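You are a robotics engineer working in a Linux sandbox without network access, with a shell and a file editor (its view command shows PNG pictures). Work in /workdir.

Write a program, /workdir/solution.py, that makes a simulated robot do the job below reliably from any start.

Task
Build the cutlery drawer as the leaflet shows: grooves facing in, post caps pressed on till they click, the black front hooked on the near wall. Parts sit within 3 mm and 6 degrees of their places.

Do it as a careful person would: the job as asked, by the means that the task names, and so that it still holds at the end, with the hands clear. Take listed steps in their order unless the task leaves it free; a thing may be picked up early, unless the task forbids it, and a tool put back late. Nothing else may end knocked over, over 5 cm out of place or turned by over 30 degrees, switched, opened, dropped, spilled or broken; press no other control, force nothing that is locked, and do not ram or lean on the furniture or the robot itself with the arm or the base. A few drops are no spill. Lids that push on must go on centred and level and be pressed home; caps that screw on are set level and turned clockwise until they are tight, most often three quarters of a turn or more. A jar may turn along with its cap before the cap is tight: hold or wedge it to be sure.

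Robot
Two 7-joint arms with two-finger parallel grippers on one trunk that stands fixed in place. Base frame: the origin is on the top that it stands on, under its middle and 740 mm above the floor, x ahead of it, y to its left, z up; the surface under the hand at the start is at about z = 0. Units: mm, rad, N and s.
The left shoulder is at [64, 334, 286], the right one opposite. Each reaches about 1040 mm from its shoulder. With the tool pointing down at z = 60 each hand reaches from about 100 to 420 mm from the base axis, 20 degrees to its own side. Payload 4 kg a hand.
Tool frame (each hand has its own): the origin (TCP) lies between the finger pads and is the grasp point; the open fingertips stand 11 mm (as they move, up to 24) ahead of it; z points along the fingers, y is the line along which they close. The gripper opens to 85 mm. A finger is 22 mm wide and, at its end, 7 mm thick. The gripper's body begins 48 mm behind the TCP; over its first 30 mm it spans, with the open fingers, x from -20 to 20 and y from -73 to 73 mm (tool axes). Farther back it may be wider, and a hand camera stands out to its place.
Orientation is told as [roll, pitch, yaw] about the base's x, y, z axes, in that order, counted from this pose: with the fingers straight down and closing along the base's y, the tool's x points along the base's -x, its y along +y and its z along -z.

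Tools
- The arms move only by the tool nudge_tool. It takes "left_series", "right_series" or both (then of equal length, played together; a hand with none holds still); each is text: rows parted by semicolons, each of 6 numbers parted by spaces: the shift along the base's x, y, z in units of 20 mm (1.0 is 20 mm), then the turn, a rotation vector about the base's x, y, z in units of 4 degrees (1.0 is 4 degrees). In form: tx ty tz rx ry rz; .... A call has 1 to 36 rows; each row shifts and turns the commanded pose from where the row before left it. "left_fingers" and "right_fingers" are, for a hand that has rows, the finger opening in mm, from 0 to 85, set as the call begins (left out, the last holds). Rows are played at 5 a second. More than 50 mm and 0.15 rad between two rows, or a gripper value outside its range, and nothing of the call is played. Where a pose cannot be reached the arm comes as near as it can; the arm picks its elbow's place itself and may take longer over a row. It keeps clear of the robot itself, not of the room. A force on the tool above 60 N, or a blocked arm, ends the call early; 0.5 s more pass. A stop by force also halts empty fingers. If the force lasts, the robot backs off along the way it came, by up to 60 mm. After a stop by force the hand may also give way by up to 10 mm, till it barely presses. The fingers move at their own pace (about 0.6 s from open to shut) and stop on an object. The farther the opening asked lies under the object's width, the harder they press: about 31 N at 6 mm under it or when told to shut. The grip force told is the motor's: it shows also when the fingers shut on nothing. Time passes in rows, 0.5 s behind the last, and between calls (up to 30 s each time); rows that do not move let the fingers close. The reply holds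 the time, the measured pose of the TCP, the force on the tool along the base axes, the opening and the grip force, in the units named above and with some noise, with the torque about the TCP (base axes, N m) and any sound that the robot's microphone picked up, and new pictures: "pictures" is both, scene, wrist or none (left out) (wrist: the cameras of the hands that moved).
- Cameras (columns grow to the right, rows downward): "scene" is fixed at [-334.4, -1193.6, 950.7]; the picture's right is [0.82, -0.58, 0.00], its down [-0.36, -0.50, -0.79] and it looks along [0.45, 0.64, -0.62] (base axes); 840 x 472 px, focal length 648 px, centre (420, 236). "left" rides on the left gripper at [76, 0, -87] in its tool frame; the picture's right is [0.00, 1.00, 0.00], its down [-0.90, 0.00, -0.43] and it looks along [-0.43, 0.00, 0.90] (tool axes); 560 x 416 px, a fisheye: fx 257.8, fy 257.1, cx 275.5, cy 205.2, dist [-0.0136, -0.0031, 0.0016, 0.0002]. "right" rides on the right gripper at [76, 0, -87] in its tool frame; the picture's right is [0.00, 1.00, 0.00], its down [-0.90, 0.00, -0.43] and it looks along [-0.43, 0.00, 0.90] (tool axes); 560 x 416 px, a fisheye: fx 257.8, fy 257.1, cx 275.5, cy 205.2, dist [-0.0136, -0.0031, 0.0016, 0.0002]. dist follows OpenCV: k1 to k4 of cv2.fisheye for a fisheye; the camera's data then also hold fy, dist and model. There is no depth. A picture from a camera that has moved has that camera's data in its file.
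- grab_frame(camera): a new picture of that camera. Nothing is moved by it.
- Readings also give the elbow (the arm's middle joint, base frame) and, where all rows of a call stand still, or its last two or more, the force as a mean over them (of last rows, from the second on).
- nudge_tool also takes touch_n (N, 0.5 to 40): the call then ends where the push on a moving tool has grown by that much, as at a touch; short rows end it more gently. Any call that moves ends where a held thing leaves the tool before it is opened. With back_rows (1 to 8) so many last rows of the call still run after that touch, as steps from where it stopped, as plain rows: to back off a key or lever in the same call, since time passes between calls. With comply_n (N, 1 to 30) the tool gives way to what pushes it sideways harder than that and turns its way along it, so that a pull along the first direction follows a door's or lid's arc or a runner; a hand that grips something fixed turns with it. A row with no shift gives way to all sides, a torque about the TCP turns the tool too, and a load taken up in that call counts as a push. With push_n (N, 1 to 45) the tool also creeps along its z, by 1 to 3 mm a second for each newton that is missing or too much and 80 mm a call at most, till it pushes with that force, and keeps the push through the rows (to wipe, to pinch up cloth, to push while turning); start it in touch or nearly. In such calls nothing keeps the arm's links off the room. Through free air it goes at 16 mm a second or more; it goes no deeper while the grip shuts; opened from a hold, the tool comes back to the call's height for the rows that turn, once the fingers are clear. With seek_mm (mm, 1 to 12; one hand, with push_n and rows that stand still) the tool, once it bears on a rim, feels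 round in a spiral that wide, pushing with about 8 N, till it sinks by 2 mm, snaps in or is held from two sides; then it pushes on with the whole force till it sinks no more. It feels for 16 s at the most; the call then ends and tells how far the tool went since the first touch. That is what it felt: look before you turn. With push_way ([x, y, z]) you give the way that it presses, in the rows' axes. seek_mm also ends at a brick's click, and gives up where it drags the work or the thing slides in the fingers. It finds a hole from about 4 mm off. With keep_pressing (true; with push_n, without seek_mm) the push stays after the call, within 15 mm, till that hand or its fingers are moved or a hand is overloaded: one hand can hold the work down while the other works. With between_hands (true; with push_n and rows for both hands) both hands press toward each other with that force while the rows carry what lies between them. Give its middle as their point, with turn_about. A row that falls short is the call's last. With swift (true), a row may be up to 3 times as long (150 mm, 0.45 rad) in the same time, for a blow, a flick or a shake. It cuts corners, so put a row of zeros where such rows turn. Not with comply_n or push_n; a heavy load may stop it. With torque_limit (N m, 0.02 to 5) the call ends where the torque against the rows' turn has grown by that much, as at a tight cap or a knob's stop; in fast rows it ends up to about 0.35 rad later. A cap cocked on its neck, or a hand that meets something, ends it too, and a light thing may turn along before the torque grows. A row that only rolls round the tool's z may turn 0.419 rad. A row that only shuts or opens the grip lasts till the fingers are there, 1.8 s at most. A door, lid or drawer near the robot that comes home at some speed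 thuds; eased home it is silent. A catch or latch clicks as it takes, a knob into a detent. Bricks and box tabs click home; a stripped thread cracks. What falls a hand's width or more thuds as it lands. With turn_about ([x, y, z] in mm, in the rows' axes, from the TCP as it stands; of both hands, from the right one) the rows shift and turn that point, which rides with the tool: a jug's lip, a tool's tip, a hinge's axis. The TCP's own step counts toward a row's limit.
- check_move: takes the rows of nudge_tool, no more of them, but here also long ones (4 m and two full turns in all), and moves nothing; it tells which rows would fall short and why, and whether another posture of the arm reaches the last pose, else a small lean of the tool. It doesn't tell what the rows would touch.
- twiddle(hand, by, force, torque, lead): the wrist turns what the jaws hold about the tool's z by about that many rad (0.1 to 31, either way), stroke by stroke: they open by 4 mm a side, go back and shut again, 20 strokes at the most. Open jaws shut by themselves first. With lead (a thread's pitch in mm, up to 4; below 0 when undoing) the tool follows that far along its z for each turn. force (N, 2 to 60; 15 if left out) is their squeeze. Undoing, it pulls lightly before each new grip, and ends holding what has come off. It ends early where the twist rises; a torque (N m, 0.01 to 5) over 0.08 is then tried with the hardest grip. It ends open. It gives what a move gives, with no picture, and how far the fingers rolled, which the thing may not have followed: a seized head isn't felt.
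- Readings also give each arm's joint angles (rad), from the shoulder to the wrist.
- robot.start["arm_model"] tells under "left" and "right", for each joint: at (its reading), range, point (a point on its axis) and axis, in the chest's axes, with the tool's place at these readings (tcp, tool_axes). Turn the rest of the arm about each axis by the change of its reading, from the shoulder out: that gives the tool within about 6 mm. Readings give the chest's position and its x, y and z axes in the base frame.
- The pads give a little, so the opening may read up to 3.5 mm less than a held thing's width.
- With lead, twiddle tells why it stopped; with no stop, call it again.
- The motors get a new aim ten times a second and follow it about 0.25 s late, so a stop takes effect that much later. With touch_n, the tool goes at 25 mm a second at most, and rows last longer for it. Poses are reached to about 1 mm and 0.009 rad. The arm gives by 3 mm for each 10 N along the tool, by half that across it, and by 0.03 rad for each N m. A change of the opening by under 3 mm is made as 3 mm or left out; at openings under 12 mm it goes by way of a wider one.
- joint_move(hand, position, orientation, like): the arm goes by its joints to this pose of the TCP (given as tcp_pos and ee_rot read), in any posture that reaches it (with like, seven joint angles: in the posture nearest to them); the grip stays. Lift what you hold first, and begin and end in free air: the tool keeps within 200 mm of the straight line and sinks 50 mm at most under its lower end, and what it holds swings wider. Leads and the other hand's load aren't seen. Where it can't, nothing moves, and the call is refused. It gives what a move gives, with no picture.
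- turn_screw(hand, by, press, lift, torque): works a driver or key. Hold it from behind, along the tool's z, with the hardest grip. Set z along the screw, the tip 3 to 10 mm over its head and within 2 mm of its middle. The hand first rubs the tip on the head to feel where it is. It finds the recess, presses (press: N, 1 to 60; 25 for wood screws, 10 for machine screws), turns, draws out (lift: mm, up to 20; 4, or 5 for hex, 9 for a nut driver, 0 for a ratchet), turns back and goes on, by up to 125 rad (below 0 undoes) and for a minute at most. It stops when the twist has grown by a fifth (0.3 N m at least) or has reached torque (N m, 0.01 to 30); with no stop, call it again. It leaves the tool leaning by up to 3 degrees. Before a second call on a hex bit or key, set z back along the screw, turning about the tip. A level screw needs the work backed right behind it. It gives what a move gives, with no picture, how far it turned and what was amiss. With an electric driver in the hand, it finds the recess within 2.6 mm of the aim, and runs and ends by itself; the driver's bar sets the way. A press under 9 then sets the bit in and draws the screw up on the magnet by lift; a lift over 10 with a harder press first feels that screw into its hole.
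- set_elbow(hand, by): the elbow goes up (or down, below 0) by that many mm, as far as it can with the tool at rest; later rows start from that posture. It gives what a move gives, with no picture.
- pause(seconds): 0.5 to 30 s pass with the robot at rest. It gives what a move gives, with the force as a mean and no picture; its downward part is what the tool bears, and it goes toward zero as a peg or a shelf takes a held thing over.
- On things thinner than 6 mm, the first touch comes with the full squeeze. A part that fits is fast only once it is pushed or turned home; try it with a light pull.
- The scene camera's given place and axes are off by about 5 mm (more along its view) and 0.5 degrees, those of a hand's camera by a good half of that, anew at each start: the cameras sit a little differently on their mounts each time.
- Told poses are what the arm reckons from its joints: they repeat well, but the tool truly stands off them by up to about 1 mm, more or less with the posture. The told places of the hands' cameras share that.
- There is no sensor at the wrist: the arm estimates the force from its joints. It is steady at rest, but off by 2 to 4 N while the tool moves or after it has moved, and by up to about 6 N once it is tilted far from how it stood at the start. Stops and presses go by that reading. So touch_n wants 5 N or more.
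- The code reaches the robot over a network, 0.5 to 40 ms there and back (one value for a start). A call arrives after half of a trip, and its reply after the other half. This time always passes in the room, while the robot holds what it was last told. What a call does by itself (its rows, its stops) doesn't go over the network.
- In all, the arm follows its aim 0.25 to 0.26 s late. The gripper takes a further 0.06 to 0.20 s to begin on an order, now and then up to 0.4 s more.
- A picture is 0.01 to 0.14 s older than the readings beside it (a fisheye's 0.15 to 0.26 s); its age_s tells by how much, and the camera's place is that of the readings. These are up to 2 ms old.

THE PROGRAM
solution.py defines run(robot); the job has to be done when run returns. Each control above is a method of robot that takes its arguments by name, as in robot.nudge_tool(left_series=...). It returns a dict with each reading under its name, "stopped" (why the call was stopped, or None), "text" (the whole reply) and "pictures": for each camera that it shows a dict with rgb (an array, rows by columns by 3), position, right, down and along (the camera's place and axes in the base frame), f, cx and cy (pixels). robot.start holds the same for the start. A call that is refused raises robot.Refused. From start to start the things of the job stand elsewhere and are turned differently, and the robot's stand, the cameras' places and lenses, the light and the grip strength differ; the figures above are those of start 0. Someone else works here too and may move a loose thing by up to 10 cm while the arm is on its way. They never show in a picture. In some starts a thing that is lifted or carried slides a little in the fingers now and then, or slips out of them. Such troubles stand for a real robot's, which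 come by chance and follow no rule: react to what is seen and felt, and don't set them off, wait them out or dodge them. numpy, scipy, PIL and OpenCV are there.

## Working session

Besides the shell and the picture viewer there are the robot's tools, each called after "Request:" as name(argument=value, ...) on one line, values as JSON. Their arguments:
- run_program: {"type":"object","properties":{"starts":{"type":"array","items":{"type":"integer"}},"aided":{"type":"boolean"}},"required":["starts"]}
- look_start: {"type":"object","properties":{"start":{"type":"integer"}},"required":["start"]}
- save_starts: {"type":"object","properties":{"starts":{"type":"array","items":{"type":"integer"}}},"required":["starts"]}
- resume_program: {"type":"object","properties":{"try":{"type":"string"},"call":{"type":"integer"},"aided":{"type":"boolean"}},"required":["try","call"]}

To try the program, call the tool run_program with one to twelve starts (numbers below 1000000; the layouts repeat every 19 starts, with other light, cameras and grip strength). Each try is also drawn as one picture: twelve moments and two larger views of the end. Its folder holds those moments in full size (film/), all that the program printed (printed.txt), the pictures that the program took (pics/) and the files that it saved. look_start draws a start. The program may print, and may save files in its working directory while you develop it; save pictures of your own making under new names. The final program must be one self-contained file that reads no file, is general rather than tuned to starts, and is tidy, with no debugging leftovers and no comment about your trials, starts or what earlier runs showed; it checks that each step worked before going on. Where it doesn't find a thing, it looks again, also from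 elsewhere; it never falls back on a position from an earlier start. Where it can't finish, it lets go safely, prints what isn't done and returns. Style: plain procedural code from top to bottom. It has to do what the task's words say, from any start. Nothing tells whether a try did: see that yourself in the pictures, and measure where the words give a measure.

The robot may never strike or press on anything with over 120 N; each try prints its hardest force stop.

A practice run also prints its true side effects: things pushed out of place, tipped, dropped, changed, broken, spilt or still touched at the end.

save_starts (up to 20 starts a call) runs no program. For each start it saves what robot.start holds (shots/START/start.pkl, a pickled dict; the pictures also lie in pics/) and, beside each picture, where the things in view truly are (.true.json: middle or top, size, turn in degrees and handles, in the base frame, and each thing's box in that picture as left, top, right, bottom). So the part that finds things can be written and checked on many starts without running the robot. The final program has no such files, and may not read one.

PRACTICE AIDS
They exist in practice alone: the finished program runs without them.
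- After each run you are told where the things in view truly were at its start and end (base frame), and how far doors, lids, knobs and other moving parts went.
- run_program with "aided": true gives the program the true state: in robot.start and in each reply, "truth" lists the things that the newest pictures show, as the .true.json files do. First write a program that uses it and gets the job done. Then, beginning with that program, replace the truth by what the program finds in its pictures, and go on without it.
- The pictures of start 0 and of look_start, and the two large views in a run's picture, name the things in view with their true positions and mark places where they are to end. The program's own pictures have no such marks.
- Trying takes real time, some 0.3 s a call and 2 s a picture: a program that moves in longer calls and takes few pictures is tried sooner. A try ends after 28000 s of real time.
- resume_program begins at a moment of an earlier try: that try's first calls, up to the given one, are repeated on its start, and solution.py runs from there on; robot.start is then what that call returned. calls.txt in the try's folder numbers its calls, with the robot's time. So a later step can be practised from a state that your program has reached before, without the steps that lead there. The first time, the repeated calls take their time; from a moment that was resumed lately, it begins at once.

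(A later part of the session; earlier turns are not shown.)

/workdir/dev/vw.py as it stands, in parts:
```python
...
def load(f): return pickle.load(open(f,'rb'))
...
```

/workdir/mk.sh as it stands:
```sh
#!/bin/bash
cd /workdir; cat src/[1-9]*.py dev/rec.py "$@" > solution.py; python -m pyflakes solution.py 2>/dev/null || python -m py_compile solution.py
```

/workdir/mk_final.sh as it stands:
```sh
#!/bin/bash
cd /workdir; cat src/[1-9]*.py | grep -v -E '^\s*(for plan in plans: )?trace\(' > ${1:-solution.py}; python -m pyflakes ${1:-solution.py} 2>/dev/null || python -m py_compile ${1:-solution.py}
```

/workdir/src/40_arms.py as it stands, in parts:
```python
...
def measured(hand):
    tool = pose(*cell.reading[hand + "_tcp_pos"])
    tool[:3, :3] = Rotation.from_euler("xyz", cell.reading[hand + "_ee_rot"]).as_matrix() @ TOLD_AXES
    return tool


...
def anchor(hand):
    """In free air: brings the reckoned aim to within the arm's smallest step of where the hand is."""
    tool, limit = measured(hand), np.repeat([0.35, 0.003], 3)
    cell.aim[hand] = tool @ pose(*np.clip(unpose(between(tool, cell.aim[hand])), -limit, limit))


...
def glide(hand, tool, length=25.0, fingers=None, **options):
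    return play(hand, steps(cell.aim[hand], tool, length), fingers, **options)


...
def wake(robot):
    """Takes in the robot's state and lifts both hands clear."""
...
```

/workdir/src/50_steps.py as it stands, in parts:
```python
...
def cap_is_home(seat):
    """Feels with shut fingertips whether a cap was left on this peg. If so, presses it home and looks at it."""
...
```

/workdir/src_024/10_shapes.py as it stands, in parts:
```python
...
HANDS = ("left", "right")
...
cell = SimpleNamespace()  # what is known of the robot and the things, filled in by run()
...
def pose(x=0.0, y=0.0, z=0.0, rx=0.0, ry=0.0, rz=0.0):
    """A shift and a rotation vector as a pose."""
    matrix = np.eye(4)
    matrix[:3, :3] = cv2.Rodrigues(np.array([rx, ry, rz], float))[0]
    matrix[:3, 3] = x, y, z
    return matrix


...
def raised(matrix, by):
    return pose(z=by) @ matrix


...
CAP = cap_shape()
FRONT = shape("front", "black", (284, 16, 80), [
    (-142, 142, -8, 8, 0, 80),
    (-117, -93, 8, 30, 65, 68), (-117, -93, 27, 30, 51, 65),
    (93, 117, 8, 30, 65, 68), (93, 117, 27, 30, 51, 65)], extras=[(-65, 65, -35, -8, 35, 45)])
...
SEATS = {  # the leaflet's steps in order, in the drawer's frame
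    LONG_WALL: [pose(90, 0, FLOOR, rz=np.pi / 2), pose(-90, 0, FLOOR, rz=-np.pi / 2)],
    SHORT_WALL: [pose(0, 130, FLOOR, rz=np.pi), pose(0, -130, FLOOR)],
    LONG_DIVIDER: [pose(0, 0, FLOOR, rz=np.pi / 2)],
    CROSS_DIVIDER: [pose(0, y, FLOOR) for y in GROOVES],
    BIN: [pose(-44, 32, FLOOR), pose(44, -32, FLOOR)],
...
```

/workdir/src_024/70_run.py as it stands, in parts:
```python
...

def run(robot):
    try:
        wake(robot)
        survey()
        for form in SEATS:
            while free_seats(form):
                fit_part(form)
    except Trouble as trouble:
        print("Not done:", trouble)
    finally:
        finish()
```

```bash
cd /workdir && ./mk_final.sh && python dev/lint.py solution.py; grep -n "trace\|truth\|open(" solution.py; wc -l solution.py; sed -n 1,150p solution.py; rm -rf src_025; cp -r src src_025; cp solution.py /workdir/src_025/solution_025.txt
```

```text
unused globals []
undefined top form
undefined top y
undefined top x
2054 solution.py
"""Builds the cutlery drawer in the leaflet's order.

Each part is found with the hand cameras, measured again from close by, gripped,
measured in the fingers, eased into its place and then checked there.
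Units are mm, rad and N. Poses are 4 x 4 matrices in the robot's base frame.
"""
import itertools
from contextlib import suppress
from dataclasses import dataclass, replace
from functools import cache
from types import SimpleNamespace

import cv2
import numpy as np
from scipy.ndimage import binary_fill_holes, gaussian_filter1d, minimum_filter1d
from scipy.optimize import linear_sum_assignment
from scipy.spatial import cKDTree
from scipy.spatial.transform import Rotation

HANDS = ("left", "right")
DEG = np.pi / 180
cell = SimpleNamespace()  # what is known of the robot and the things, filled in by run()


class Trouble(Exception):
    """A step did not work out."""


class Lost(Trouble):
    """A part is not where it was thought to be."""


# ---------------------------------------------------------------- poses

def pose(x=0.0, y=0.0, z=0.0, rx=0.0, ry=0.0, rz=0.0):
    """A shift and a rotation vector as a pose."""
    matrix = np.eye(4)
    matrix[:3, :3] = cv2.Rodrigues(np.array([rx, ry, rz], float))[0]
    matrix[:3, 3] = x, y, z
    return matrix


def unpose(matrix):
    return np.r_[matrix[:3, 3], Rotation.from_matrix(matrix[:3, :3]).as_rotvec()]


def between(first, second):
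    """The second pose in the axes of the first."""
    return np.linalg.inv(first) @ second


def apply(matrix, points):
    return np.asarray(points, float) @ matrix[:3, :3].T + matrix[:3, 3]


def raised(matrix, by):
    return pose(z=by) @ matrix


def backed(tool, by):
    return tool @ pose(z=-by)


def at_height(matrix, z):
    return raised(matrix, z - matrix[2, 3])


def heading(matrix):
    return np.arctan2(matrix[1, 0], matrix[0, 0])


def wrap(angle):
    return (angle + np.pi) % (2 * np.pi) - np.pi


def lean_of(matrix):
    """The angle of a pose's z from the vertical."""
    return np.arccos(np.clip(matrix[2, 2], -1, 1))


def unit(vectors):
    return vectors / (np.linalg.norm(vectors, axis=-1, keepdims=True) + 1e-12)


DOWN = pose(rx=np.pi)  # fingers down, the camera on the +x side
HALF_TURN = pose(rz=np.pi)


# ---------------------------------------------------------------- shapes
# A shape is a set of boxes (x0, x1, y0, y1, z0, z1) with points along its edges. A part's
# x runs along it, its grooves or hooks face +y and its origin is the middle of its foot.

@dataclass(eq=False)
class Shape:
    name: str
    colour: str
    size: np.ndarray
    boxes: np.ndarray
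    edges: np.ndarray
    bulk: np.ndarray  # its boxes and what else of it a hand has to keep clear of
    cuts: tuple = ()


@dataclass(eq=False)
class Part:
    form: Shape
    at: np.ndarray
    score: float = 0.0


def inside(boxes, points, margin=0.0):
    points = points[:, None]
    return ((points > boxes[:, 0::2] - margin) & (points < boxes[:, 1::2] + margin)).all(2).any(1)


def hull_of(boxes):
    return np.c_[boxes[:, 0::2].min(0), boxes[:, 1::2].max(0)].reshape(1, 6)


def shape(name, colour, size, boxes, spacing=3.0, extras=()):
    """Each edge point has a tangent and the normals of the two faces that meet there."""
    boxes, axes, rows = np.array(boxes, float), np.eye(3), []
    for box, along in itertools.product(boxes, range(3)):
        a, b = (along + 1) % 3, (along + 2) % 3
        start, end = box[2 * along:2 * along + 2]
        count = max(3, int((end - start) / spacing))
        for side_a, side_b in itertools.product((0, 1), repeat=2):
            corner = axes[a] * box[2 * a + side_a] + axes[b] * box[2 * b + side_b]
            for t in np.linspace(start, end, count + 2)[1:-1]:
                rows.append([corner + axes[along] * t, axes[along],
                             axes[a] * (2 * side_a - 1), axes[b] * (2 * side_b - 1)])
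    rows = np.array(rows)
    point, first, second = rows[:, 0], 0.2 * rows[:, 2], 0.2 * rows[:, 3]
    covered = inside(boxes, point + first - second) | inside(boxes, point - first + second)
    return Shape(name, colour, np.array(size, float), boxes, rows[~covered], np.vstack([boxes, *extras]))


def spans(length, cuts):
    """The stretches of a board that its 7 mm cuts leave."""
    ends = [-length / 2] + [c + side for c in cuts for side in (-3.5, 3.5)] + [length / 2]
    return list(zip(ends[0::2], ends[1::2]))


def wall_shape(name, length, grooves):
    boxes = [(-length / 2, length / 2, -5, 1, 0, 60)]
    boxes += [(a, b, 1, 5, 0, 60) for a, b in spans(length, grooves)]
    wall = shape(name, "pale", (length, 10, 60), boxes)
    wall.cuts = grooves
    return wall
```

Request:
run_program(starts=[122,123,124,125,126,127,128,129,130,131,132,133], aided=false)

```text
start 122: the program ran to its end; ended at 991 s after 506 calls; force stops 0; side effects: none; picture: runs/025_start122/film.png
truly, at the start (base frame, mm): long drawer wall middle [290.0, 45.0, 34.0], turned -90.0 degrees; short drawer wall middle [260.0, -480.0, 34.0], turned 180.0 degrees; drawer bin middle [413.0, -540.0, 28.0], turned -84.0 degrees; long drawer wall middle [345.0, 45.0, 34.0], turned -90.0 degrees; short drawer wall middle [260.0, -524.0, 34.0], turned 180.0 degrees; drawer bin middle [253.0, -754.0, 28.0], turned -67.0 degrees; long divider middle [400.0, 45.0, 25.0], turned -90.0 degrees; cross divider middle [260.0, -568.0, 25.0], turned 0.0 degrees; cross divider middle [260.0, -612.0, 25.0], turned 0.0 degrees; cross divider middle [260.0, -656.0, 25.0], turned 0.0 degrees; hook-on drawer front middle [212.0, 45.0, 44.0], turned -90.0 degrees; post cap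 middle [142.0, -183.0, 8.0], turned -72.0 degrees; post cap middle [208.0, -260.0, 8.0], turned -95.0 degrees; post cap middle [127.0, -231.0, 8.0], turned -22.0 degrees; post cap middle [138.0, -389.0, 8.0], turned 156.0 degrees; carton leaflet middle [576.0, -515.0, 133.0], turned 90.0 degrees
truly, at the end (base frame, mm): long drawer wall middle [431.0, -280.0, 42.0], turned -90.0 degrees; short drawer wall middle [340.0, -411.0, 42.0], turned -180.0 degrees; drawer bin middle [385.0, -312.0, 40.0], turned -90.0 degrees; long drawer wall middle [250.0, -281.0, 42.0], turned 90.0 degrees; short drawer wall middle [340.0, -150.0, 42.0], turned 0.0 degrees; drawer bin middle [296.0, -248.0, 40.0], turned -90.0 degrees; long divider middle [340.0, -281.0, 33.0], turned -90.0 degrees; cross divider middle [340.0, -345.0, 33.0], turned 0.0 degrees; cross divider middle [340.0, -280.0, 33.0], turned 0.0 degrees; cross divider middle [341.0, -217.0, 33.0], turned 0.0 degrees; hook-on drawer front middle [227.0, -281.0, 48.0], turned -90.0 degrees; post cap middle [251.0, -410.0, 80.0], turned -165.0 degrees; post cap middle [250.0, -150.0, 80.0], turned -102.0 degrees; post cap middle [431.0, -410.0, 80.0], turned 127.0 degrees; gooseneck spout middle [425.0, 489.0, 95.0], turned 0.0 degrees; light leaflet middle [576.0, 565.0, 133.0], turned 90.0 degrees
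The drawer is built.

start 123: the program ran to its end; ended at 866 s after 438 calls; force stops 0; side effects: none; picture: runs/025_start123/film.png
truly, at the start (base frame, mm): long drawer wall middle [340.0, 495.0, 34.0], turned -90.0 degrees; short drawer wall middle [310.0, -30.0, 34.0], turned 180.0 degrees; drawer bin middle [448.0, -88.0, 28.0], turned 1.0 degrees; long drawer wall middle [395.0, 495.0, 34.0], turned -90.0 degrees; short drawer wall middle [310.0, -74.0, 34.0], turned 180.0 degrees; drawer bin middle [460.0, -310.0, 28.0], turned 167.0 degrees; long divider middle [450.0, 495.0, 25.0], turned -90.0 degrees; cross divider middle [310.0, -118.0, 25.0], turned 0.0 degrees; cross divider middle [310.0, -162.0, 25.0], turned 0.0 degrees; cross divider middle [310.0, -206.0, 25.0], turned 0.0 degrees; hook-on drawer front middle [262.0, 495.0, 44.0], turned -90.0 degrees; post cap middle [161.0, 169.0, 8.0], turned -54.0 degrees; post cap middle [235.0, 280.0, 8.0], turned -95.0 degrees; post cap middle [245.0, 85.0, 8.0], turned -60.0 degrees; post cap middle [183.0, 56.0, 8.0], turned 136.0 degrees; side sprayer middle [473.0, 800.0, 73.0], turned -90.0 degrees
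truly, at the end (base frame, mm): long drawer wall middle [299.0, 171.0, 42.0], turned 90.0 degrees; short drawer wall middle [389.0, 39.0, 42.0], turned 180.0 degrees; drawer bin middle [345.0, 202.0, 40.0], turned 90.0 degrees; long drawer wall middle [480.0, 169.0, 42.0], turned -90.0 degrees; short drawer wall middle [390.0, 300.0, 42.0], turned 0.0 degrees; drawer bin middle [434.0, 138.0, 40.0], turned -90.0 degrees; long divider middle [390.0, 169.0, 33.0], turned -90.0 degrees; cross divider middle [389.0, 170.0, 33.0], turned 0.0 degrees; cross divider middle [389.0, 105.0, 33.0], turned -1.0 degrees; cross divider middle [390.0, 233.0, 33.0], turned -1.0 degrees; hook-on drawer front middle [276.0, 170.0, 48.0], turned -90.0 degrees; post cap middle [300.0, 300.0, 80.0], turned -117.0 degrees; post cap middle [479.0, 40.0, 80.0], turned -125.0 degrees; post cap middle [480.0, 300.0, 80.0], turned 0.0 degrees; post cap middle [299.0, 40.0, 80.0], turned 105.0 degrees; side sprayer middle [473.0, 800.0, 73.0], turned -90.0 degrees
The drawer is built.

start 124: the program ran to its end; ended at 860 s after 432 calls; force stops 0; side effects: none; picture: runs/025_start124/film.png
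truly, at the start (base frame, mm): long drawer wall middle [340.0, 495.0, 34.0], turned -90.0 degrees; short drawer wall middle [310.0, -30.0, 34.0], turned 180.0 degrees; drawer bin middle [375.0, -308.0, 28.0], turned -91.0 degrees; long drawer wall middle [395.0, 495.0, 34.0], turned -90.0 degrees; short drawer wall middle [310.0, -74.0, 34.0], turned 180.0 degrees; drawer bin middle [462.0, -172.0, 28.0], turned -52.0 degrees; long divider middle [450.0, 495.0, 25.0], turned -90.0 degrees; cross divider middle [310.0, -118.0, 25.0], turned 0.0 degrees; cross divider middle [310.0, -162.0, 25.0], turned 0.0 degrees; cross divider middle [310.0, -206.0, 25.0], turned 0.0 degrees; hook-on drawer front middle [262.0, 495.0, 44.0], turned -90.0 degrees; post cap middle [137.0, 142.0, 8.0], turned -5.0 degrees; post cap middle [236.0, 276.0, 8.0], turned -84.0 degrees; post cap middle [185.0, 169.0, 8.0], turned -104.0 degrees; post cap middle [247.0, 190.0, 8.0], turned -104.0 degrees; drawer bottom middle [390.0, 170.0, 40.0], turned -90.0 degrees
truly, at the end (base frame, mm): long drawer wall middle [299.0, 170.0, 42.0], turned 90.0 degrees; short drawer wall middle [389.0, 40.0, 42.0], turned 180.0 degrees; drawer bin middle [433.0, 138.0, 40.0], turned -90.0 degrees; long drawer wall middle [480.0, 169.0, 42.0], turned -90.0 degrees; short drawer wall middle [390.0, 300.0, 42.0], turned 0.0 degrees; drawer bin middle [345.0, 202.0, 40.0], turned -90.0 degrees; long divider middle [389.0, 170.0, 33.0], turned -90.0 degrees; cross divider middle [389.0, 106.0, 33.0], turned 0.0 degrees; cross divider middle [390.0, 234.0, 33.0], turned -1.0 degrees; cross divider middle [389.0, 170.0, 33.0], turned 0.0 degrees; hook-on drawer front middle [275.0, 170.0, 47.0],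 turned -90.0 degrees; post cap middle [480.0, 300.0, 80.0], turned 84.0 degrees; post cap middle [299.0, 40.0, 80.0], turned -114.0 degrees; post cap middle [300.0, 300.0, 80.0], turned -135.0 degrees; post cap middle [479.0, 40.0, 80.0], turned -134.0 degrees; side sprayer middle [473.0, 800.0, 73.0], turned -90.0 degrees
The drawer is built.

start 125: the program ran to its end; ended at 1121 s after 579 calls; force stops 0; side effects: none; picture: runs/025_start125/film.png
truly, at the start (base frame, mm): long drawer wall middle [340.0, 495.0, 34.0], turned -90.0 degrees; short drawer wall middle [310.0, -30.0, 34.0], turned 180.0 degrees; drawer bin middle [472.0, -185.0, 28.0], turned 9.0 degrees; long drawer wall middle [395.0, 495.0, 34.0], turned -90.0 degrees; short drawer wall middle [310.0, -74.0, 34.0], turned 180.0 degrees; drawer bin middle [387.0, -320.0, 28.0], turned -179.0 degrees; long divider middle [450.0, 495.0, 25.0], turned -90.0 degrees; cross divider middle [310.0, -118.0, 25.0], turned 0.0 degrees; cross divider middle [310.0, -162.0, 25.0], turned 0.0 degrees; cross divider middle [310.0, -206.0, 25.0], turned 0.0 degrees; hook-on drawer front middle [262.0, 495.0, 44.0], turned -90.0 degrees; post cap middle [178.0, 145.0, 8.0], turned -99.0 degrees; post cap middle [242.0, 233.0, 8.0], turned -143.0 degrees; post cap middle [251.0, 129.0, 8.0], turned -76.0 degrees; post cap middle [214.0, 63.0, 8.0], turned -129.0 degrees; drawer bottom middle [390.0, 170.0, 40.0], turned -90.0 degrees
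truly, at the end (base frame, mm): long drawer wall middle [299.0, 171.0, 42.0], turned 90.0 degrees; short drawer wall middle [389.0, 40.0, 42.0], turned 180.0 degrees; drawer bin middle [434.0, 139.0, 40.0], turned 90.0 degrees; long drawer wall middle [480.0, 170.0, 42.0], turned -90.0 degrees; short drawer wall middle [390.0, 301.0, 42.0], turned 0.0 degrees; drawer bin middle [346.0, 203.0, 40.0], turned -90.0 degrees; long divider middle [389.0, 171.0, 33.0], turned 90.0 degrees; cross divider middle [389.0, 171.0, 33.0], turned 0.0 degrees; cross divider middle [389.0, 235.0, 33.0], turned 0.0 degrees; cross divider middle [389.0, 107.0, 33.0], turned 0.0 degrees; hook-on drawer front middle [276.0, 171.0, 48.0], turned -90.0 degrees; post cap middle [300.0, 301.0, 80.0], turned -159.0 degrees; post cap middle [479.0, 40.0, 80.0], turned -174.0 degrees; post cap middle [299.0, 41.0, 80.0], turned -77.0 degrees; post cap middle [480.0, 300.0, 80.0], turned -72.0 degrees; side sprayer middle [473.0, 800.0, 73.0], turned -90.0 degrees
The drawer is built.

start 126: the program ran to its end; ended at 878 s after 438 calls; force stops 0; side effects: none; picture: runs/025_start126/film.png
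truly, at the start (base frame, mm): long drawer wall middle [340.0, 495.0, 34.0], turned -90.0 degrees; short drawer wall middle [310.0, -30.0, 34.0], turned 180.0 degrees; drawer bin middle [464.0, -142.0, 28.0], turned -84.0 degrees; long drawer wall middle [394.0, 460.0, 34.0], turned -90.0 degrees; short drawer wall middle [310.0, -74.0, 34.0], turned 180.0 degrees; drawer bin middle [448.0, -282.0, 28.0], turned -180.0 degrees; long divider middle [450.0, 495.0, 25.0], turned -90.0 degrees; cross divider middle [310.0, -118.0, 25.0], turned 0.0 degrees; cross divider middle [310.0, -162.0, 25.0], turned 0.0 degrees; cross divider middle [310.0, -206.0, 25.0], turned 0.0 degrees; hook-on drawer front middle [262.0, 495.0, 44.0], turned -90.0 degrees; post cap middle [161.0, 238.0, 8.0], turned -84.0 degrees; post cap middle [239.0, 241.0, 8.0], turned 156.0 degrees; post cap middle [189.0, 178.0, 8.0], turned -96.0 degrees; post cap middle [213.0, 37.0, 8.0], turned -101.0 degrees; drawer bottom middle [390.0, 170.0, 40.0], turned -90.0 degrees
truly, at the end (base frame, mm): long drawer wall middle [300.0, 170.0, 42.0], turned 90.0 degrees; short drawer wall middle [390.0, 40.0, 42.0], turned 180.0 degrees; drawer bin middle [346.0, 202.0, 40.0], turned -90.0 degrees; long drawer wall middle [480.0, 170.0, 42.0], turned -90.0 degrees; short drawer wall middle [390.0, 300.0, 42.0], turned 0.0 degrees; drawer bin middle [435.0, 139.0, 40.0], turned -90.0 degrees; long divider middle [390.0, 170.0, 33.0], turned -90.0 degrees; cross divider middle [390.0, 106.0, 33.0], turned 0.0 degrees; cross divider middle [390.0, 170.0, 33.0], turned 0.0 degrees; cross divider middle [390.0, 234.0, 33.0], turned 0.0 degrees; hook-on drawer front middle [276.0, 169.0, 48.0], turned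 -90.0 degrees; post cap middle [300.0, 300.0, 80.0], turned -143.0 degrees; post cap middle [480.0, 40.0, 80.0], turned 126.0 degrees; post cap middle [300.0, 40.0, 80.0], turned -123.0 degrees; post cap middle [480.0, 300.0, 80.0], turned -42.0 degrees; side sprayer middle [473.0, 800.0, 73.0], turned -90.0 degrees
The drawer is built.

start 127: the program ran to its end; ended at 1078 s after 551 calls; force stops 0; side effects: none; picture: runs/025_start127/film.png
truly, at the start (base frame, mm): long drawer wall middle [340.0, 495.0, 34.0], turned -90.0 degrees; short drawer wall middle [310.0, -30.0, 34.0], turned 180.0 degrees; drawer bin middle [462.0, -76.0, 28.0], turned 19.0 degrees; long drawer wall middle [395.0, 495.0, 34.0], turned -90.0 degrees; short drawer wall middle [310.0, -74.0, 34.0], turned 180.0 degrees; drawer bin middle [346.0, -304.0, 28.0], turned 165.0 degrees; long divider middle [450.0, 495.0, 25.0], turned -90.0 degrees; cross divider middle [310.0, -118.0, 25.0], turned 0.0 degrees; cross divider middle [310.0, -162.0, 25.0], turned 0.0 degrees; cross divider middle [310.0, -206.0, 25.0], turned 0.0 degrees; hook-on drawer front middle [262.0, 495.0, 44.0], turned -90.0 degrees; post cap middle [193.0, 260.0, 8.0], turned -90.0 degrees; post cap middle [171.0, 165.0, 8.0], turned -93.0 degrees; post cap middle [242.0, 152.0, 8.0], turned -122.0 degrees; post cap middle [260.0, 219.0, 8.0], turned -4.0 degrees; drawer bottom middle [390.0, 170.0, 40.0], turned -90.0 degrees
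truly, at the end (base frame, mm): long drawer wall middle [299.0, 171.0, 42.0], turned 90.0 degrees; short drawer wall middle [388.0, 40.0, 42.0], turned 180.0 degrees; drawer bin middle [346.0, 202.0, 40.0], turned 90.0 degrees; long drawer wall middle [480.0, 170.0, 42.0], turned -90.0 degrees; short drawer wall middle [391.0, 301.0, 42.0], turned 0.0 degrees; drawer bin middle [434.0, 139.0, 40.0], turned -91.0 degrees; long divider middle [390.0, 170.0, 33.0], turned -91.0 degrees; cross divider middle [390.0, 170.0, 33.0], turned 0.0 degrees; cross divider middle [389.0, 106.0, 33.0], turned -1.0 degrees; cross divider middle [390.0, 234.0, 33.0], turned -1.0 degrees; hook-on drawer front middle [276.0, 170.0, 48.0], turned -90.0 degrees; post cap middle [299.0, 41.0, 80.0], turned -121.0 degrees; post cap middle [300.0, 301.0, 80.0], turned -163.0 degrees; post cap middle [480.0, 300.0, 80.0], turned -93.0 degrees; post cap middle [479.0, 40.0, 80.0], turned -33.0 degrees; side sprayer middle [473.0, 800.0, 73.0], turned -90.0 degrees
The drawer is built.

start 128: the program ran to its end; ended at 938 s after 476 calls; force stops 0; side effects: none; picture: runs/025_start128/film.png
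truly, at the start (base frame, mm): long drawer wall middle [340.0, 495.0, 34.0], turned -90.0 degrees; short drawer wall middle [310.0, -30.0, 34.0], turned 180.0 degrees; drawer bin middle [464.0, -33.0, 28.0], turned 12.0 degrees; long drawer wall middle [395.0, 495.0, 34.0], turned -90.0 degrees; short drawer wall middle [310.0, -74.0, 34.0], turned 180.0 degrees; drawer bin middle [465.0, -249.0, 28.0], turned 111.0 degrees; long divider middle [450.0, 495.0, 25.0], turned -90.0 degrees; cross divider middle [310.0, -118.0, 25.0], turned 0.0 degrees; cross divider middle [310.0, -162.0, 25.0], turned 0.0 degrees; cross divider middle [310.0, -206.0, 25.0], turned 0.0 degrees; hook-on drawer front middle [262.0, 495.0, 44.0], turned -90.0 degrees; post cap middle [249.0, 251.0, 8.0], turned 123.0 degrees; post cap middle [189.0, 267.0, 8.0], turned -90.0 degrees; post cap middle [220.0, 162.0, 8.0], turned 25.0 degrees; post cap middle [230.0, 90.0, 8.0], turned -97.0 degrees; drawer bottom middle [390.0, 170.0, 40.0], turned -90.0 degrees
truly, at the end (base frame, mm): long drawer wall middle [300.0, 170.0, 42.0], turned 90.0 degrees; short drawer wall middle [390.0, 39.0, 42.0], turned -180.0 degrees; drawer bin middle [347.0, 201.0, 40.0], turned 90.0 degrees; long drawer wall middle [481.0, 170.0, 42.0], turned -90.0 degrees; short drawer wall middle [391.0, 300.0, 42.0], turned 0.0 degrees; drawer bin middle [434.0, 139.0, 40.0], turned 90.0 degrees; long divider middle [390.0, 170.0, 33.0], turned -90.0 degrees; cross divider middle [390.0, 105.0, 33.0], turned 0.0 degrees; cross divider middle [391.0, 233.0, 33.0], turned 0.0 degrees; cross divider middle [390.0, 170.0, 33.0], turned 0.0 degrees; hook-on drawer front middle [277.0, 168.0, 48.0], turned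 -90.0 degrees; post cap middle [300.0, 40.0, 80.0], turned 93.0 degrees; post cap middle [300.0, 300.0, 80.0], turned -120.0 degrees; post cap middle [480.0, 40.0, 80.0], turned -8.0 degrees; post cap middle [480.0, 300.0, 80.0], turned -37.0 degrees; side sprayer middle [473.0, 800.0, 73.0], turned -90.0 degrees
The drawer is built.

start 129: the program ran to its end; ended at 943 s after 461 calls; force stops 0; side effects: none; picture: runs/025_start129/film.png
truly, at the start (base frame, mm): long drawer wall middle [289.0, 77.0, 34.0], turned -89.0 degrees; short drawer wall middle [260.0, -480.0, 34.0], turned 180.0 degrees; drawer bin middle [399.0, -510.0, 28.0], turned 11.0 degrees; long drawer wall middle [345.0, 45.0, 34.0], turned -90.0 degrees; short drawer wall middle [260.0, -524.0, 34.0], turned 180.0 degrees; drawer bin middle [256.0, -790.0, 28.0], turned 1.0 degrees; long divider middle [400.0, 45.0, 25.0], turned -90.0 degrees; cross divider middle [260.0, -568.0, 25.0], turned 0.0 degrees; cross divider middle [260.0, -612.0, 25.0], turned 0.0 degrees; cross divider middle [260.0, -656.0, 25.0], turned 0.0 degrees; hook-on drawer front middle [212.0, 45.0, 44.0], turned -90.0 degrees; post cap middle [125.0, -190.0, 8.0], turned 103.0 degrees; post cap middle [199.0, -155.0, 8.0], turned 52.0 degrees; post cap middle [189.0, -210.0, 8.0], turned -100.0 degrees; post cap middle [167.0, -315.0, 8.0], turned -95.0 degrees; carton leaflet middle [576.0, -515.0, 133.0], turned 90.0 degrees
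truly, at the end (base frame, mm): long drawer wall middle [430.0, -281.0, 42.0], turned -90.0 degrees; short drawer wall middle [341.0, -411.0, 42.0], turned -180.0 degrees; drawer bin middle [296.0, -250.0, 40.0], turned 90.0 degrees; long drawer wall middle [249.0, -281.0, 42.0], turned 90.0 degrees; short drawer wall middle [339.0, -151.0, 42.0], turned 0.0 degrees; drawer bin middle [384.0, -313.0, 40.0], turned 90.0 degrees; long divider middle [340.0, -281.0, 33.0], turned -90.0 degrees; cross divider middle [340.0, -281.0, 33.0], turned 0.0 degrees; cross divider middle [341.0, -345.0, 33.0], turned 0.0 degrees; cross divider middle [339.0, -217.0, 33.0], turned 0.0 degrees; hook-on drawer front middle [226.0, -281.0, 47.0], turned -90.0 degrees; post cap middle [251.0, -411.0, 80.0], turned 13.0 degrees; post cap middle [431.0, -410.0, 80.0], turned -4.0 degrees; post cap middle [249.0, -151.0, 80.0], turned -102.0 degrees; post cap middle [429.0, -150.0, 80.0], turned -68.0 degrees; light leaflet middle [576.0, 565.0, 133.0], turned 90.0 degrees
The drawer is built.

start 130: the program ran to its end; ended at 967 s after 476 calls; force stops 0; side effects: none; picture: runs/025_start130/film.png
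truly, at the start (base frame, mm): long drawer wall middle [340.0, 495.0, 34.0], turned -90.0 degrees; short drawer wall middle [310.0, -30.0, 34.0], turned 180.0 degrees; drawer bin middle [465.0, -97.0, 28.0], turned 104.0 degrees; long drawer wall middle [505.0, 517.0, 30.0], turned -89.0 degrees; short drawer wall middle [310.0, -74.0, 34.0], turned 180.0 degrees; drawer bin middle [448.0, -201.0, 28.0], turned 11.0 degrees; long divider middle [450.0, 495.0, 25.0], turned -90.0 degrees; cross divider middle [310.0, -118.0, 25.0], turned 0.0 degrees; cross divider middle [310.0, -162.0, 25.0], turned 0.0 degrees; cross divider middle [310.0, -206.0, 25.0], turned 0.0 degrees; hook-on drawer front middle [262.0, 495.0, 44.0], turned -90.0 degrees; post cap middle [172.0, 246.0, 8.0], turned 3.0 degrees; post cap middle [167.0, 183.0, 8.0], turned -116.0 degrees; post cap middle [198.0, 130.0, 8.0], turned -112.0 degrees; post cap middle [257.0, 29.0, 8.0], turned 84.0 degrees; drawer leaflet middle [647.0, 396.0, 133.0], turned -89.0 degrees
truly, at the end (base frame, mm): long drawer wall middle [300.0, 169.0, 42.0], turned 90.0 degrees; short drawer wall middle [390.0, 39.0, 42.0], turned 180.0 degrees; drawer bin middle [346.0, 202.0, 40.0], turned 90.0 degrees; long drawer wall middle [481.0, 170.0, 42.0], turned -90.0 degrees; short drawer wall middle [390.0, 300.0, 42.0], turned 0.0 degrees; drawer bin middle [435.0, 138.0, 40.0], turned 90.0 degrees; long divider middle [391.0, 170.0, 33.0], turned -90.0 degrees; cross divider middle [391.0, 106.0, 33.0], turned 0.0 degrees; cross divider middle [390.0, 170.0, 33.0], turned 0.0 degrees; cross divider middle [391.0, 233.0, 33.0], turned 0.0 degrees; hook-on drawer front middle [277.0, 169.0, 48.0], turned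 -90.0 degrees; post cap middle [300.0, 300.0, 80.0], turned -56.0 degrees; post cap middle [300.0, 40.0, 80.0], turned -116.0 degrees; post cap middle [480.0, 299.0, 80.0], turned 141.0 degrees; side sprayer middle [473.0, 800.0, 73.0], turned -90.0 degrees
The drawer is built.

start 131: the program ran to its end; ended at 1071 s after 548 calls; force stops 0; side effects: none; picture: runs/025_start131/film.png
truly, at the start (base frame, mm): long drawer wall middle [340.0, 495.0, 34.0], turned -90.0 degrees; short drawer wall middle [310.0, -30.0, 34.0], turned 180.0 degrees; drawer bin middle [122.0, 74.0, 28.0], turned -18.0 degrees; long drawer wall middle [395.0, 495.0, 34.0], turned -90.0 degrees; short drawer wall middle [310.0, -74.0, 34.0], turned 180.0 degrees; drawer bin middle [452.0, -292.0, 28.0], turned -74.0 degrees; long divider middle [450.0, 495.0, 25.0], turned -90.0 degrees; cross divider middle [310.0, -118.0, 25.0], turned 0.0 degrees; cross divider middle [310.0, -162.0, 25.0], turned 0.0 degrees; cross divider middle [310.0, -206.0, 25.0], turned 0.0 degrees; hook-on drawer front middle [262.0, 495.0, 44.0], turned -90.0 degrees; post cap middle [223.0, 282.0, 8.0], turned 40.0 degrees; post cap middle [215.0, 230.0, 8.0], turned -7.0 degrees; post cap middle [256.0, 138.0, 8.0], turned -107.0 degrees; post cap middle [216.0, 84.0, 8.0], turned -68.0 degrees; drawer leaflet middle [632.0, 463.0, 133.0], turned -89.0 degrees
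truly, at the end (base frame, mm): long drawer wall middle [299.0, 169.0, 42.0], turned 90.0 degrees; short drawer wall middle [389.0, 39.0, 42.0], turned -180.0 degrees; drawer bin middle [345.0, 201.0, 40.0], turned 91.0 degrees; long drawer wall middle [480.0, 169.0, 42.0], turned -90.0 degrees; short drawer wall middle [391.0, 299.0, 42.0], turned 0.0 degrees; drawer bin middle [434.0, 139.0, 40.0], turned -90.0 degrees; long divider middle [390.0, 169.0, 33.0], turned -90.0 degrees; cross divider middle [390.0, 105.0, 33.0], turned 0.0 degrees; cross divider middle [390.0, 233.0, 33.0], turned 0.0 degrees; cross divider middle [390.0, 169.0, 33.0], turned 0.0 degrees; hook-on drawer front middle [275.0, 169.0, 47.0], turned -90.0 degrees; post cap middle [300.0, 39.0, 80.0], turned 8.0 degrees; post cap middle [480.0, 40.0, 80.0], turned -40.0 degrees; post cap middle [480.0, 300.0, 80.0], turned -89.0 degrees; post cap middle [300.0, 299.0, 80.0], turned -110.0 degrees; side sprayer middle [473.0, 800.0, 73.0], turned -90.0 degrees
The drawer is built.

start 132: the program ran to its end; ended at 971 s after 497 calls; force stops 0; side effects: none; picture: runs/025_start132/film.png
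truly, at the start (base frame, mm): long drawer wall middle [290.0, 45.0, 34.0], turned -90.0 degrees; short drawer wall middle [260.0, -480.0, 34.0], turned 180.0 degrees; drawer bin middle [414.0, -518.0, 28.0], turned 13.0 degrees; long drawer wall middle [345.0, 45.0, 34.0], turned -90.0 degrees; short drawer wall middle [260.0, -524.0, 34.0], turned 180.0 degrees; drawer bin middle [408.0, -734.0, 28.0], turned -149.0 degrees; long divider middle [400.0, 45.0, 25.0], turned -90.0 degrees; cross divider middle [260.0, -568.0, 25.0], turned 0.0 degrees; cross divider middle [260.0, -612.0, 25.0], turned 0.0 degrees; cross divider middle [260.0, -656.0, 25.0], turned 0.0 degrees; hook-on drawer front middle [212.0, 45.0, 44.0], turned -90.0 degrees; post cap middle [154.0, -163.0, 8.0], turned -162.0 degrees; post cap middle [202.0, -158.0, 8.0], turned -86.0 degrees; post cap middle [162.0, -265.0, 8.0], turned 36.0 degrees; post cap middle [150.0, -328.0, 8.0], turned -76.0 degrees; drawer leaflet middle [584.0, -20.0, 133.0], turned -90.0 degrees
truly, at the end (base frame, mm): long drawer wall middle [431.0, -281.0, 42.0], turned -90.0 degrees; short drawer wall middle [341.0, -150.0, 42.0], turned 0.0 degrees; drawer bin middle [296.0, -248.0, 40.0], turned 90.0 degrees; long drawer wall middle [250.0, -280.0, 42.0], turned 90.0 degrees; short drawer wall middle [338.0, -411.0, 42.0], turned 180.0 degrees; drawer bin middle [383.0, -313.0, 40.0], turned -90.0 degrees; long divider middle [340.0, -281.0, 33.0], turned -91.0 degrees; cross divider middle [339.0, -345.0, 33.0], turned -1.0 degrees; cross divider middle [340.0, -280.0, 33.0], turned 0.0 degrees; cross divider middle [341.0, -217.0, 33.0], turned -1.0 degrees; hook-on drawer front middle [227.0,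 -280.0, 48.0], turned -90.0 degrees; post cap middle [249.0, -410.0, 81.0], turned 102.0 degrees; post cap middle [429.0, -411.0, 80.0], turned -143.0 degrees; post cap middle [251.0, -150.0, 80.0], turned 36.0 degrees; post cap middle [431.0, -151.0, 80.0], turned -17.0 degrees; light leaflet middle [576.0, 565.0, 133.0], turned 90.0 degrees
The drawer is built.

start 133: the program ran to its end; ended at 1010 s after 519 calls; force stops 0; side effects: none; picture: runs/025_start133/film.png
truly, at the start (base frame, mm): long drawer wall middle [290.0, 45.0, 34.0], turned -90.0 degrees; short drawer wall middle [260.0, -480.0, 34.0], turned 180.0 degrees; drawer bin middle [404.0, -544.0, 28.0], turned 1.0 degrees; long drawer wall middle [345.0, 45.0, 34.0], turned -90.0 degrees; short drawer wall middle [260.0, -524.0, 34.0], turned 180.0 degrees; drawer bin middle [316.0, -754.0, 28.0], turned -170.0 degrees; long divider middle [400.0, 45.0, 25.0], turned -90.0 degrees; cross divider middle [260.0, -568.0, 25.0], turned 0.0 degrees; cross divider middle [260.0, -612.0, 25.0], turned 0.0 degrees; cross divider middle [260.0, -656.0, 25.0], turned 0.0 degrees; hook-on drawer front middle [212.0, 45.0, 44.0], turned -90.0 degrees; post cap middle [183.0, -135.0, 8.0], turned -37.0 degrees; post cap middle [167.0, -263.0, 8.0], turned -142.0 degrees; post cap middle [129.0, -199.0, 8.0], turned -96.0 degrees; post cap middle [155.0, -422.0, 8.0], turned -99.0 degrees; drawer leaflet middle [602.0, -77.0, 133.0], turned -91.0 degrees
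truly, at the end (base frame, mm): long drawer wall middle [431.0, -281.0, 42.0], turned -90.0 degrees; short drawer wall middle [340.0, -151.0, 42.0], turned 0.0 degrees; drawer bin middle [296.0, -250.0, 40.0], turned 90.0 degrees; long drawer wall middle [250.0, -281.0, 42.0], turned 90.0 degrees; short drawer wall middle [340.0, -411.0, 42.0], turned -180.0 degrees; drawer bin middle [384.0, -313.0, 40.0], turned -90.0 degrees; long divider middle [340.0, -281.0, 33.0], turned -90.0 degrees; cross divider middle [340.0, -218.0, 33.0], turned 0.0 degrees; cross divider middle [340.0, -345.0, 33.0], turned 0.0 degrees; cross divider middle [340.0, -281.0, 33.0], turned 0.0 degrees; hook-on drawer front middle [226.0, -282.0, 48.0], turned -90.0 degrees; post cap middle [431.0, -410.0, 80.0], turned -128.0 degrees; post cap middle [430.0, -150.0, 80.0], turned -82.0 degrees; post cap middle [250.0, -151.0, 80.0], turned -96.0 degrees; post cap middle [251.0, -411.0, 80.0], turned -69.0 degrees; gooseneck spout middle [425.0, 489.0, 95.0], turned 0.0 degrees
The drawer is built.
```

```bash
cd /workdir; ls runs/025_start132 runs/025_start132/film; ls runs/025_start132/pics | tail -5; head -3 runs/025_start132/calls.txt; cat runs/025_start132/printed.txt; grep -n -i "push_n\|seek\|snap" runs/025_start132/calls.txt | cut -c1-200 | head -20
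```

```text
runs/025_start132:
calls.txt
film
film.png
pics
printed.txt
solution.py

runs/025_start132/film:
00_0s.png
01_37s.png
02_72s.png
03_119s.png
04_170s.png
05_242s.png
06_306s.png
07_427s.png
08_597s.png
09_738s.png
10_867s.png
11_971s.png
530_left.png
538_left.json
538_left.png
548_left.json
548_left.png
1 1.2 s nudge_tool
2 1.9 s nudge_tool
3 4.2 s nudge_tool
The drawer is built.
```

View /workdir/runs/025_start132/film.png

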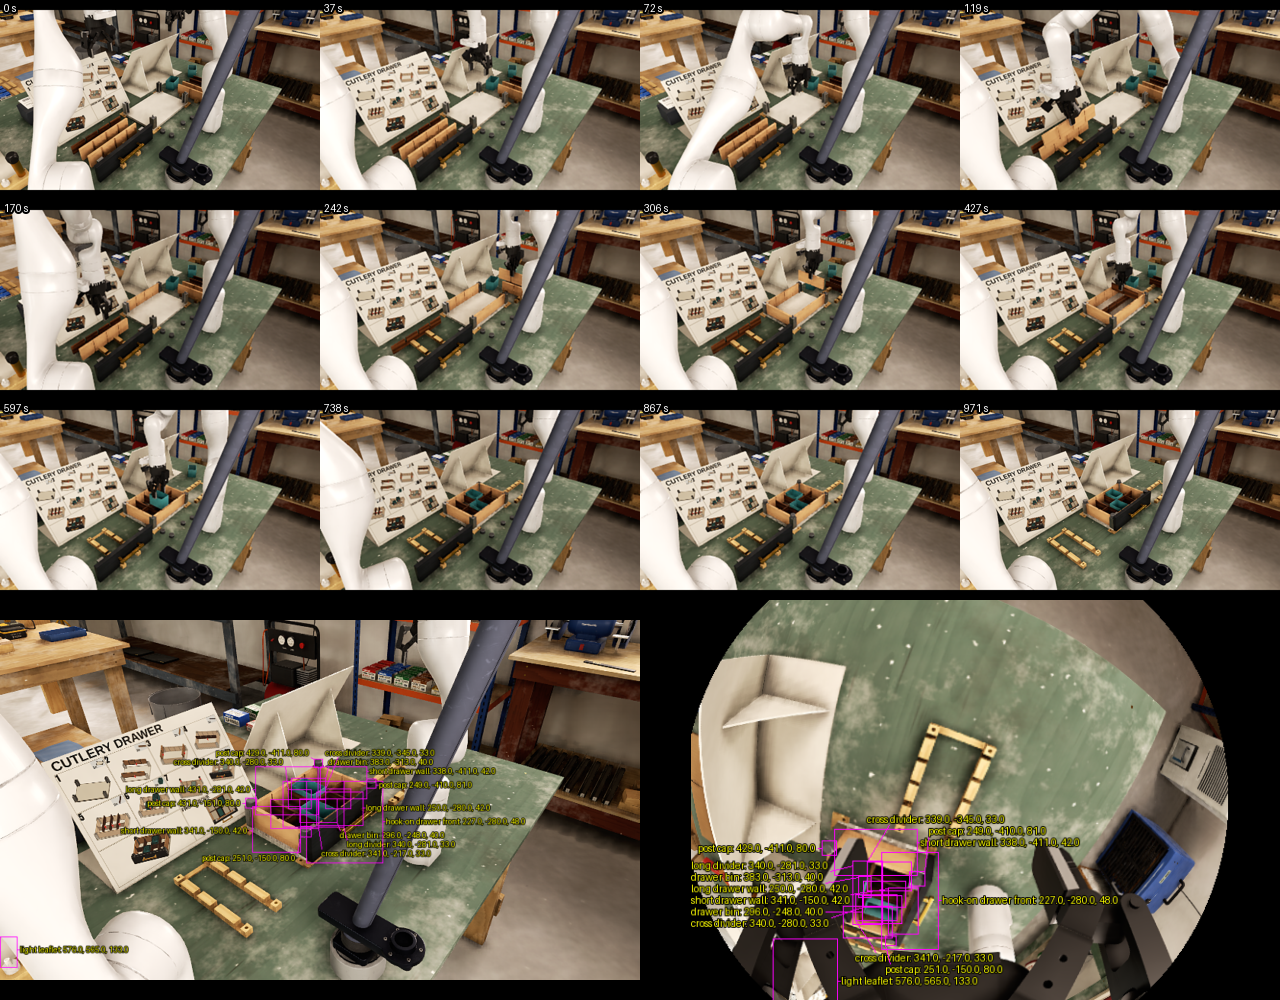

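```bash
cd /workdir && python - <<'EOF'
import glob,json,re,os
import numpy as np
def seq(run,t0):
    L=[l.split() for l in open(f'runs/{run}/calls.txt')]
    out=[];p=0
    for l in L:
        t=float(l[1]); 
        if t>t0: out.append('%s:%.1f%s'%(l[0],t-p,'' if l[3]=='nudge_tool' else l[3]))
        p=t
    print(' '.join(out))
seq('025_start132',680)
for f in sorted(glob.glob('runs/025_start132/pics/*.json'))[-22:]:
    d=json.load(open(f)); print(os.path.basename(f),{k:(np.round(v,1).tolist() if k in('position','along') else v) for k,v in d.items() if k in('position','along','time_s')})
print(d.keys())
EOF
grep -n "post cap 7\|post cap 8\|pressed\|snap" runs/024_start113/log.txt | cut -c1-330
```

```text
354:1.3 355:1.5 356:1.7 357:2.0 358:1.5 359:0.7 360:0.7 361:1.9 362:7.7 363:2.9 364:0.9 365:7.7 366:3.0 367:1.9 368:1.3 369:1.3 370:1.1 371:1.2 372:0.8 373:12.5 374:1.8 375:3.3 376:3.1 377:2.3 378:1.5 379:1.4 380:0.9 381:1.4 382:1.8 383:1.7 384:1.7 385:1.6 386:0.7 387:0.8 388:1.5 389:1.1 390:3.3 391:1.5 392:1.1 393:1.6 394:0.7 395:8.0 396:1.9 397:1.9 398:3.1 399:2.3 400:1.4 401:1.9 402:0.9 403:1.3 404:2.1 405:1.7 406:1.7 407:1.5 408:0.7 409:0.7 410:1.6 411:1.1 412:12.0 413:1.3 414:1.1 415:1.3 416:0.7 417:5.2 418:1.4set_elbow 419:2.4 420:3.1 421:2.3 422:1.4 423:1.7 424:0.9 425:1.5 426:1.5 427:1.7 428:1.7 429:0.7 430:0.7 431:1.6 432:1.1 433:3.7 434:1.3 435:1.1 436:1.9 437:1.9 438:0.7 439:2.0set_elbow 440:2.8 441:2.5 442:2.2 443:2.9 444:2.1 445:2.3 446:0.7 447:1.7 448:0.9 449:2.3 450:1.8 451:1.7 452:1.1set_elbow 453:2.1 454:2.0 455:0.7 456:0.7 457:1.4 458:1.2 459:7.0 460:1.1 461:1.0 462:0.7 463:1.1 464:1.1 465:1.3 466:4.0 467:2.9 468:1.2 469:1.9 470:0.7 471:2.5 472:2.1 473:2.9 474:1.9 475:1.9 476:0.7 477:2.6 478:0.9 479:1.5 480:1.6 481:1.6 482:2.6 483:0.7 484:0.7 485:3.9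 486:7.8 487:2.9 488:0.7 489:1.6 490:1.3 491:1.1 492:1.6 493:0.7 494:2.7 495:2.3 496:2.8 497:0.8
384_right.json {'position': [511.2, -641.6, 244.1], 'along': [-0.4, 0.2, -0.9]}
387_right.json {'position': [407.0, -573.5, 243.4], 'along': [-0.2, -0.4, -0.9]}
393_right.json {'position': [336.2, -708.3, 243.4], 'along': [0.4, 0.1, -0.9]}
397_right.json {'position': [473.8, -748.3, 243.1], 'along': [-0.1, 0.4, -0.9]}
399_right.json {'position': [463.8, -724.4, 230.7], 'along': [-0.2, 0.4, -0.9]}
408_right.json {'position': [461.4, -314.0, 254.0], 'along': [-0.4, 0.0, -0.9]}
421_right.json {'position': [433.8, -241.8, 288.1], 'along': [-0.4, 0.0, -0.9]}
428_left.json {'position': [253.7, -327.6, 159.8], 'along': [-0.7, -0.0, -0.8]}
437_left.json {'position': [480.8, -59.0, 193.1], 'along': [-0.3, -0.6, -0.8]}
444_left.json {'position': [395.2, -70.3, 286.3], 'along': [-0.2, -0.4, -0.9]}
451_right.json {'position': [295.2, -160.0, 172.1], 'along': [-0.6, -0.0, -0.8]}
460_right.json {'position': [477.1, -490.3, 205.5], 'along': [-0.3, 0.5, -0.8]}
467_right.json {'position': [393.4, -489.8, 287.6], 'along': [-0.2, 0.4, -0.9]}
474_left.json {'position': [249.9, -241.2, 170.0], 'along': [-0.5, -0.1, -0.8]}
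482_left.json {'position': [338.6, -125.3, 203.3], 'along': [-0.5, -0.1, -0.8]}
490_left.json {'position': [260.2, -268.8, 285.6], 'along': [-0.1, 0.4, -0.9]}
499_right.json {'position': [154.5, -59.8, 162.5], 'along': [0.0, -0.7, -0.8]}
509_right.json {'position': [354.2, -409.7, 195.7], 'along': [-0.7, -0.0, -0.8]}
524_right.json {'position': [286.5, -303.0, 286.2], 'along': [-0.3, -0.3, -0.9]}
530_left.json {'position': [215.1, -30.4, 294.5], 'along': [-0.0, 0.4, -0.9]}
538_left.json {'position': [224.0, -354.4, 281.5], 'along': [0.0, 0.4, -0.9]}
548_left.json {'position': [298.4, -329.9, 285.5], 'along': [0.0, 0.4, -0.9]}
dict_keys(['position', 'right', 'down', 'along', 'f', 'cx', 'cy', 'fy', 'dist', 'model', 'age_s'])
537:===== 10 post cap 796.5 cpu 36
559:  842.8 l 5 to [ 433.8 -144.3  109.1] err [  1.1   0.7 -13.4] [-1.3  2.  -1.2] F [0.2, -0.5, 2.7] M [0.31, 0.39, -0.04] w 23.1 E 19 J 0.7 0.9 -0.1 1.3 -0.3 1.0 -1.6 {'push_n': 36, 'push_way': [0, 0, -1], 'seek_mm': 5} ['the left tool went since the first touch: [0.3, 1.2, -6.2]', 'heard: snap', 'stopped in row 5 (left hand):
560:# pressed -4.64 [0.  0.1]
567:===== 11 post cap 847.5 cpu 45
589:  894.1 r 5 to [ 431.8 -413.7  108.3] err [ -1.    1.4 -12.1] [ 0.2  0.4 -1.2] F [-1.4, 0.1, -0.9] M [-0.18, 0.12, 0.07] w 23.1 E 32 J -0.1 0.5 0.2 1.9 -0.3 0.8 -0.5 {'push_n': 36, 'push_way': [0, 0, -1], 'seek_mm': 5} ['the right tool went since the first touch: [-1.0, 0.9, -4.5]', 'heard: snap', 'stopped in row 5 (right ha
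590:# pressed -3.55 [-1.9 -0.2]
597:===== 12 post cap 899.1 cpu 52
626:  940.3 l 12 to [ 250.3 -150.5  112.2] err [ 0.4 -1.2 -1.3] [-0.4 -0.1 -0.1] F [-1.5, 8.9, 35.1] M [0.39, 0.75, 0.2] w 0.0 E 18 J 1.1 0.7 -0.1 1.5 0.1 0.9 -1.2 {'push_n': 36, 'push_way': [0, 0, -1]} ['heard: snap']
654:  977.0 r 5 to [ 255.4 -413.   108.5] err [ -0.1  -0.3 -12.7] [1.1 0.8 0.5] F [-1.3, -0.9, 0.9] M [0.15, -0.01, 0.23] w 23.1 E 27 J -0.2 0.4 0.3 2.3 -0.2 0.8 0.1 {'push_n': 36, 'push_way': [0, 0, -1], 'seek_mm': 5} ['the right tool went since the first touch: [-0.1, -0.1, -10.0]', 'heard: snap', 'stopped in row 5 (right hand
655:# pressed -4.02 [-0.4 -0.4]
```

```bash
cd /workdir && cat > dev/t_132.py <<'EOF'

def capstate(tag, xy=(250, -410), cam='right'):
    r = cell.robot.grab_frame(camera=cam)
    for t in r.get('truth') or []:
        if 'centre' in t and (t['name'] == 'post cap' and np.hypot(t['centre'][0] - xy[0], t['centre'][1] - xy[1]) < 40 or t['name'] == 'drawer bottom'):
            print(tag, {k: v for k, v in t.items() if k not in ('box', 'size')})
def say(tag):
    R = cell.reading
    print(tag, R['right_tcp_pos'], R['right_ee_rot'], 'F', R['right_ft_force'], 'M', R['right_moment'], 'w', R['right_width'], [l[:400] for l in R['text'].split('\n') if l.strip() and not l.startswith(('left', 'right', 'time', 'chest', 'truth'))])
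def init(robot):
    global glide
    g = glide; glide = lambda *a, **k: None
    wake(robot); glide = g
    cell.drawer = pose(340, -280.3, 0, rz=-0.006); cell.drawer_for = {h: cell.drawer for h in HANDS}
    cell.built = [(f, s) for f in SEATS for s in SEATS[f] if f is not FRONT][:-1]
    cell.parked = {'left': True, 'right': False}
def run(robot):
    init(robot); h = 'right'
    say('start'); capstate('start')
    play(h, [cell.aim[h]] * 3); say('still')
    at = cell.aim[h]
    glide(h, raised(at, 13), 5, touch_n=6); say('pull'); capstate('pulled')
    glide(h, at, 5, touch_n=8); say('back')
    play(h, [measured(h)] * 3, 40); say('open')
    glide(h, raised(measured(h), 40), 14); anchor(h); say('up'); capstate('free')
    global play, seated
    p = play
    def play(*a, **k):
        r = p(*a, **k); say('  feel'); return r
    seated = lambda *a: True
    print(cap_is_home(SEATS[CAP][3])); capstate('pressed')
EOF
sed -i 's/^def run(robot):\n    init/X/' dev/t_132.py; python - <<'EOF'
p='/workdir/dev/t_132.py'; s=open(p).read()
s=s.replace("    global play, seated\n","").replace("def run(robot):\n","def run(robot):\n    global play, seated\n")
open(p,'w').write(s)
EOF
./mk.sh dev/t_132.py && python -c "import solution" && echo ok
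```

```text
ok
```

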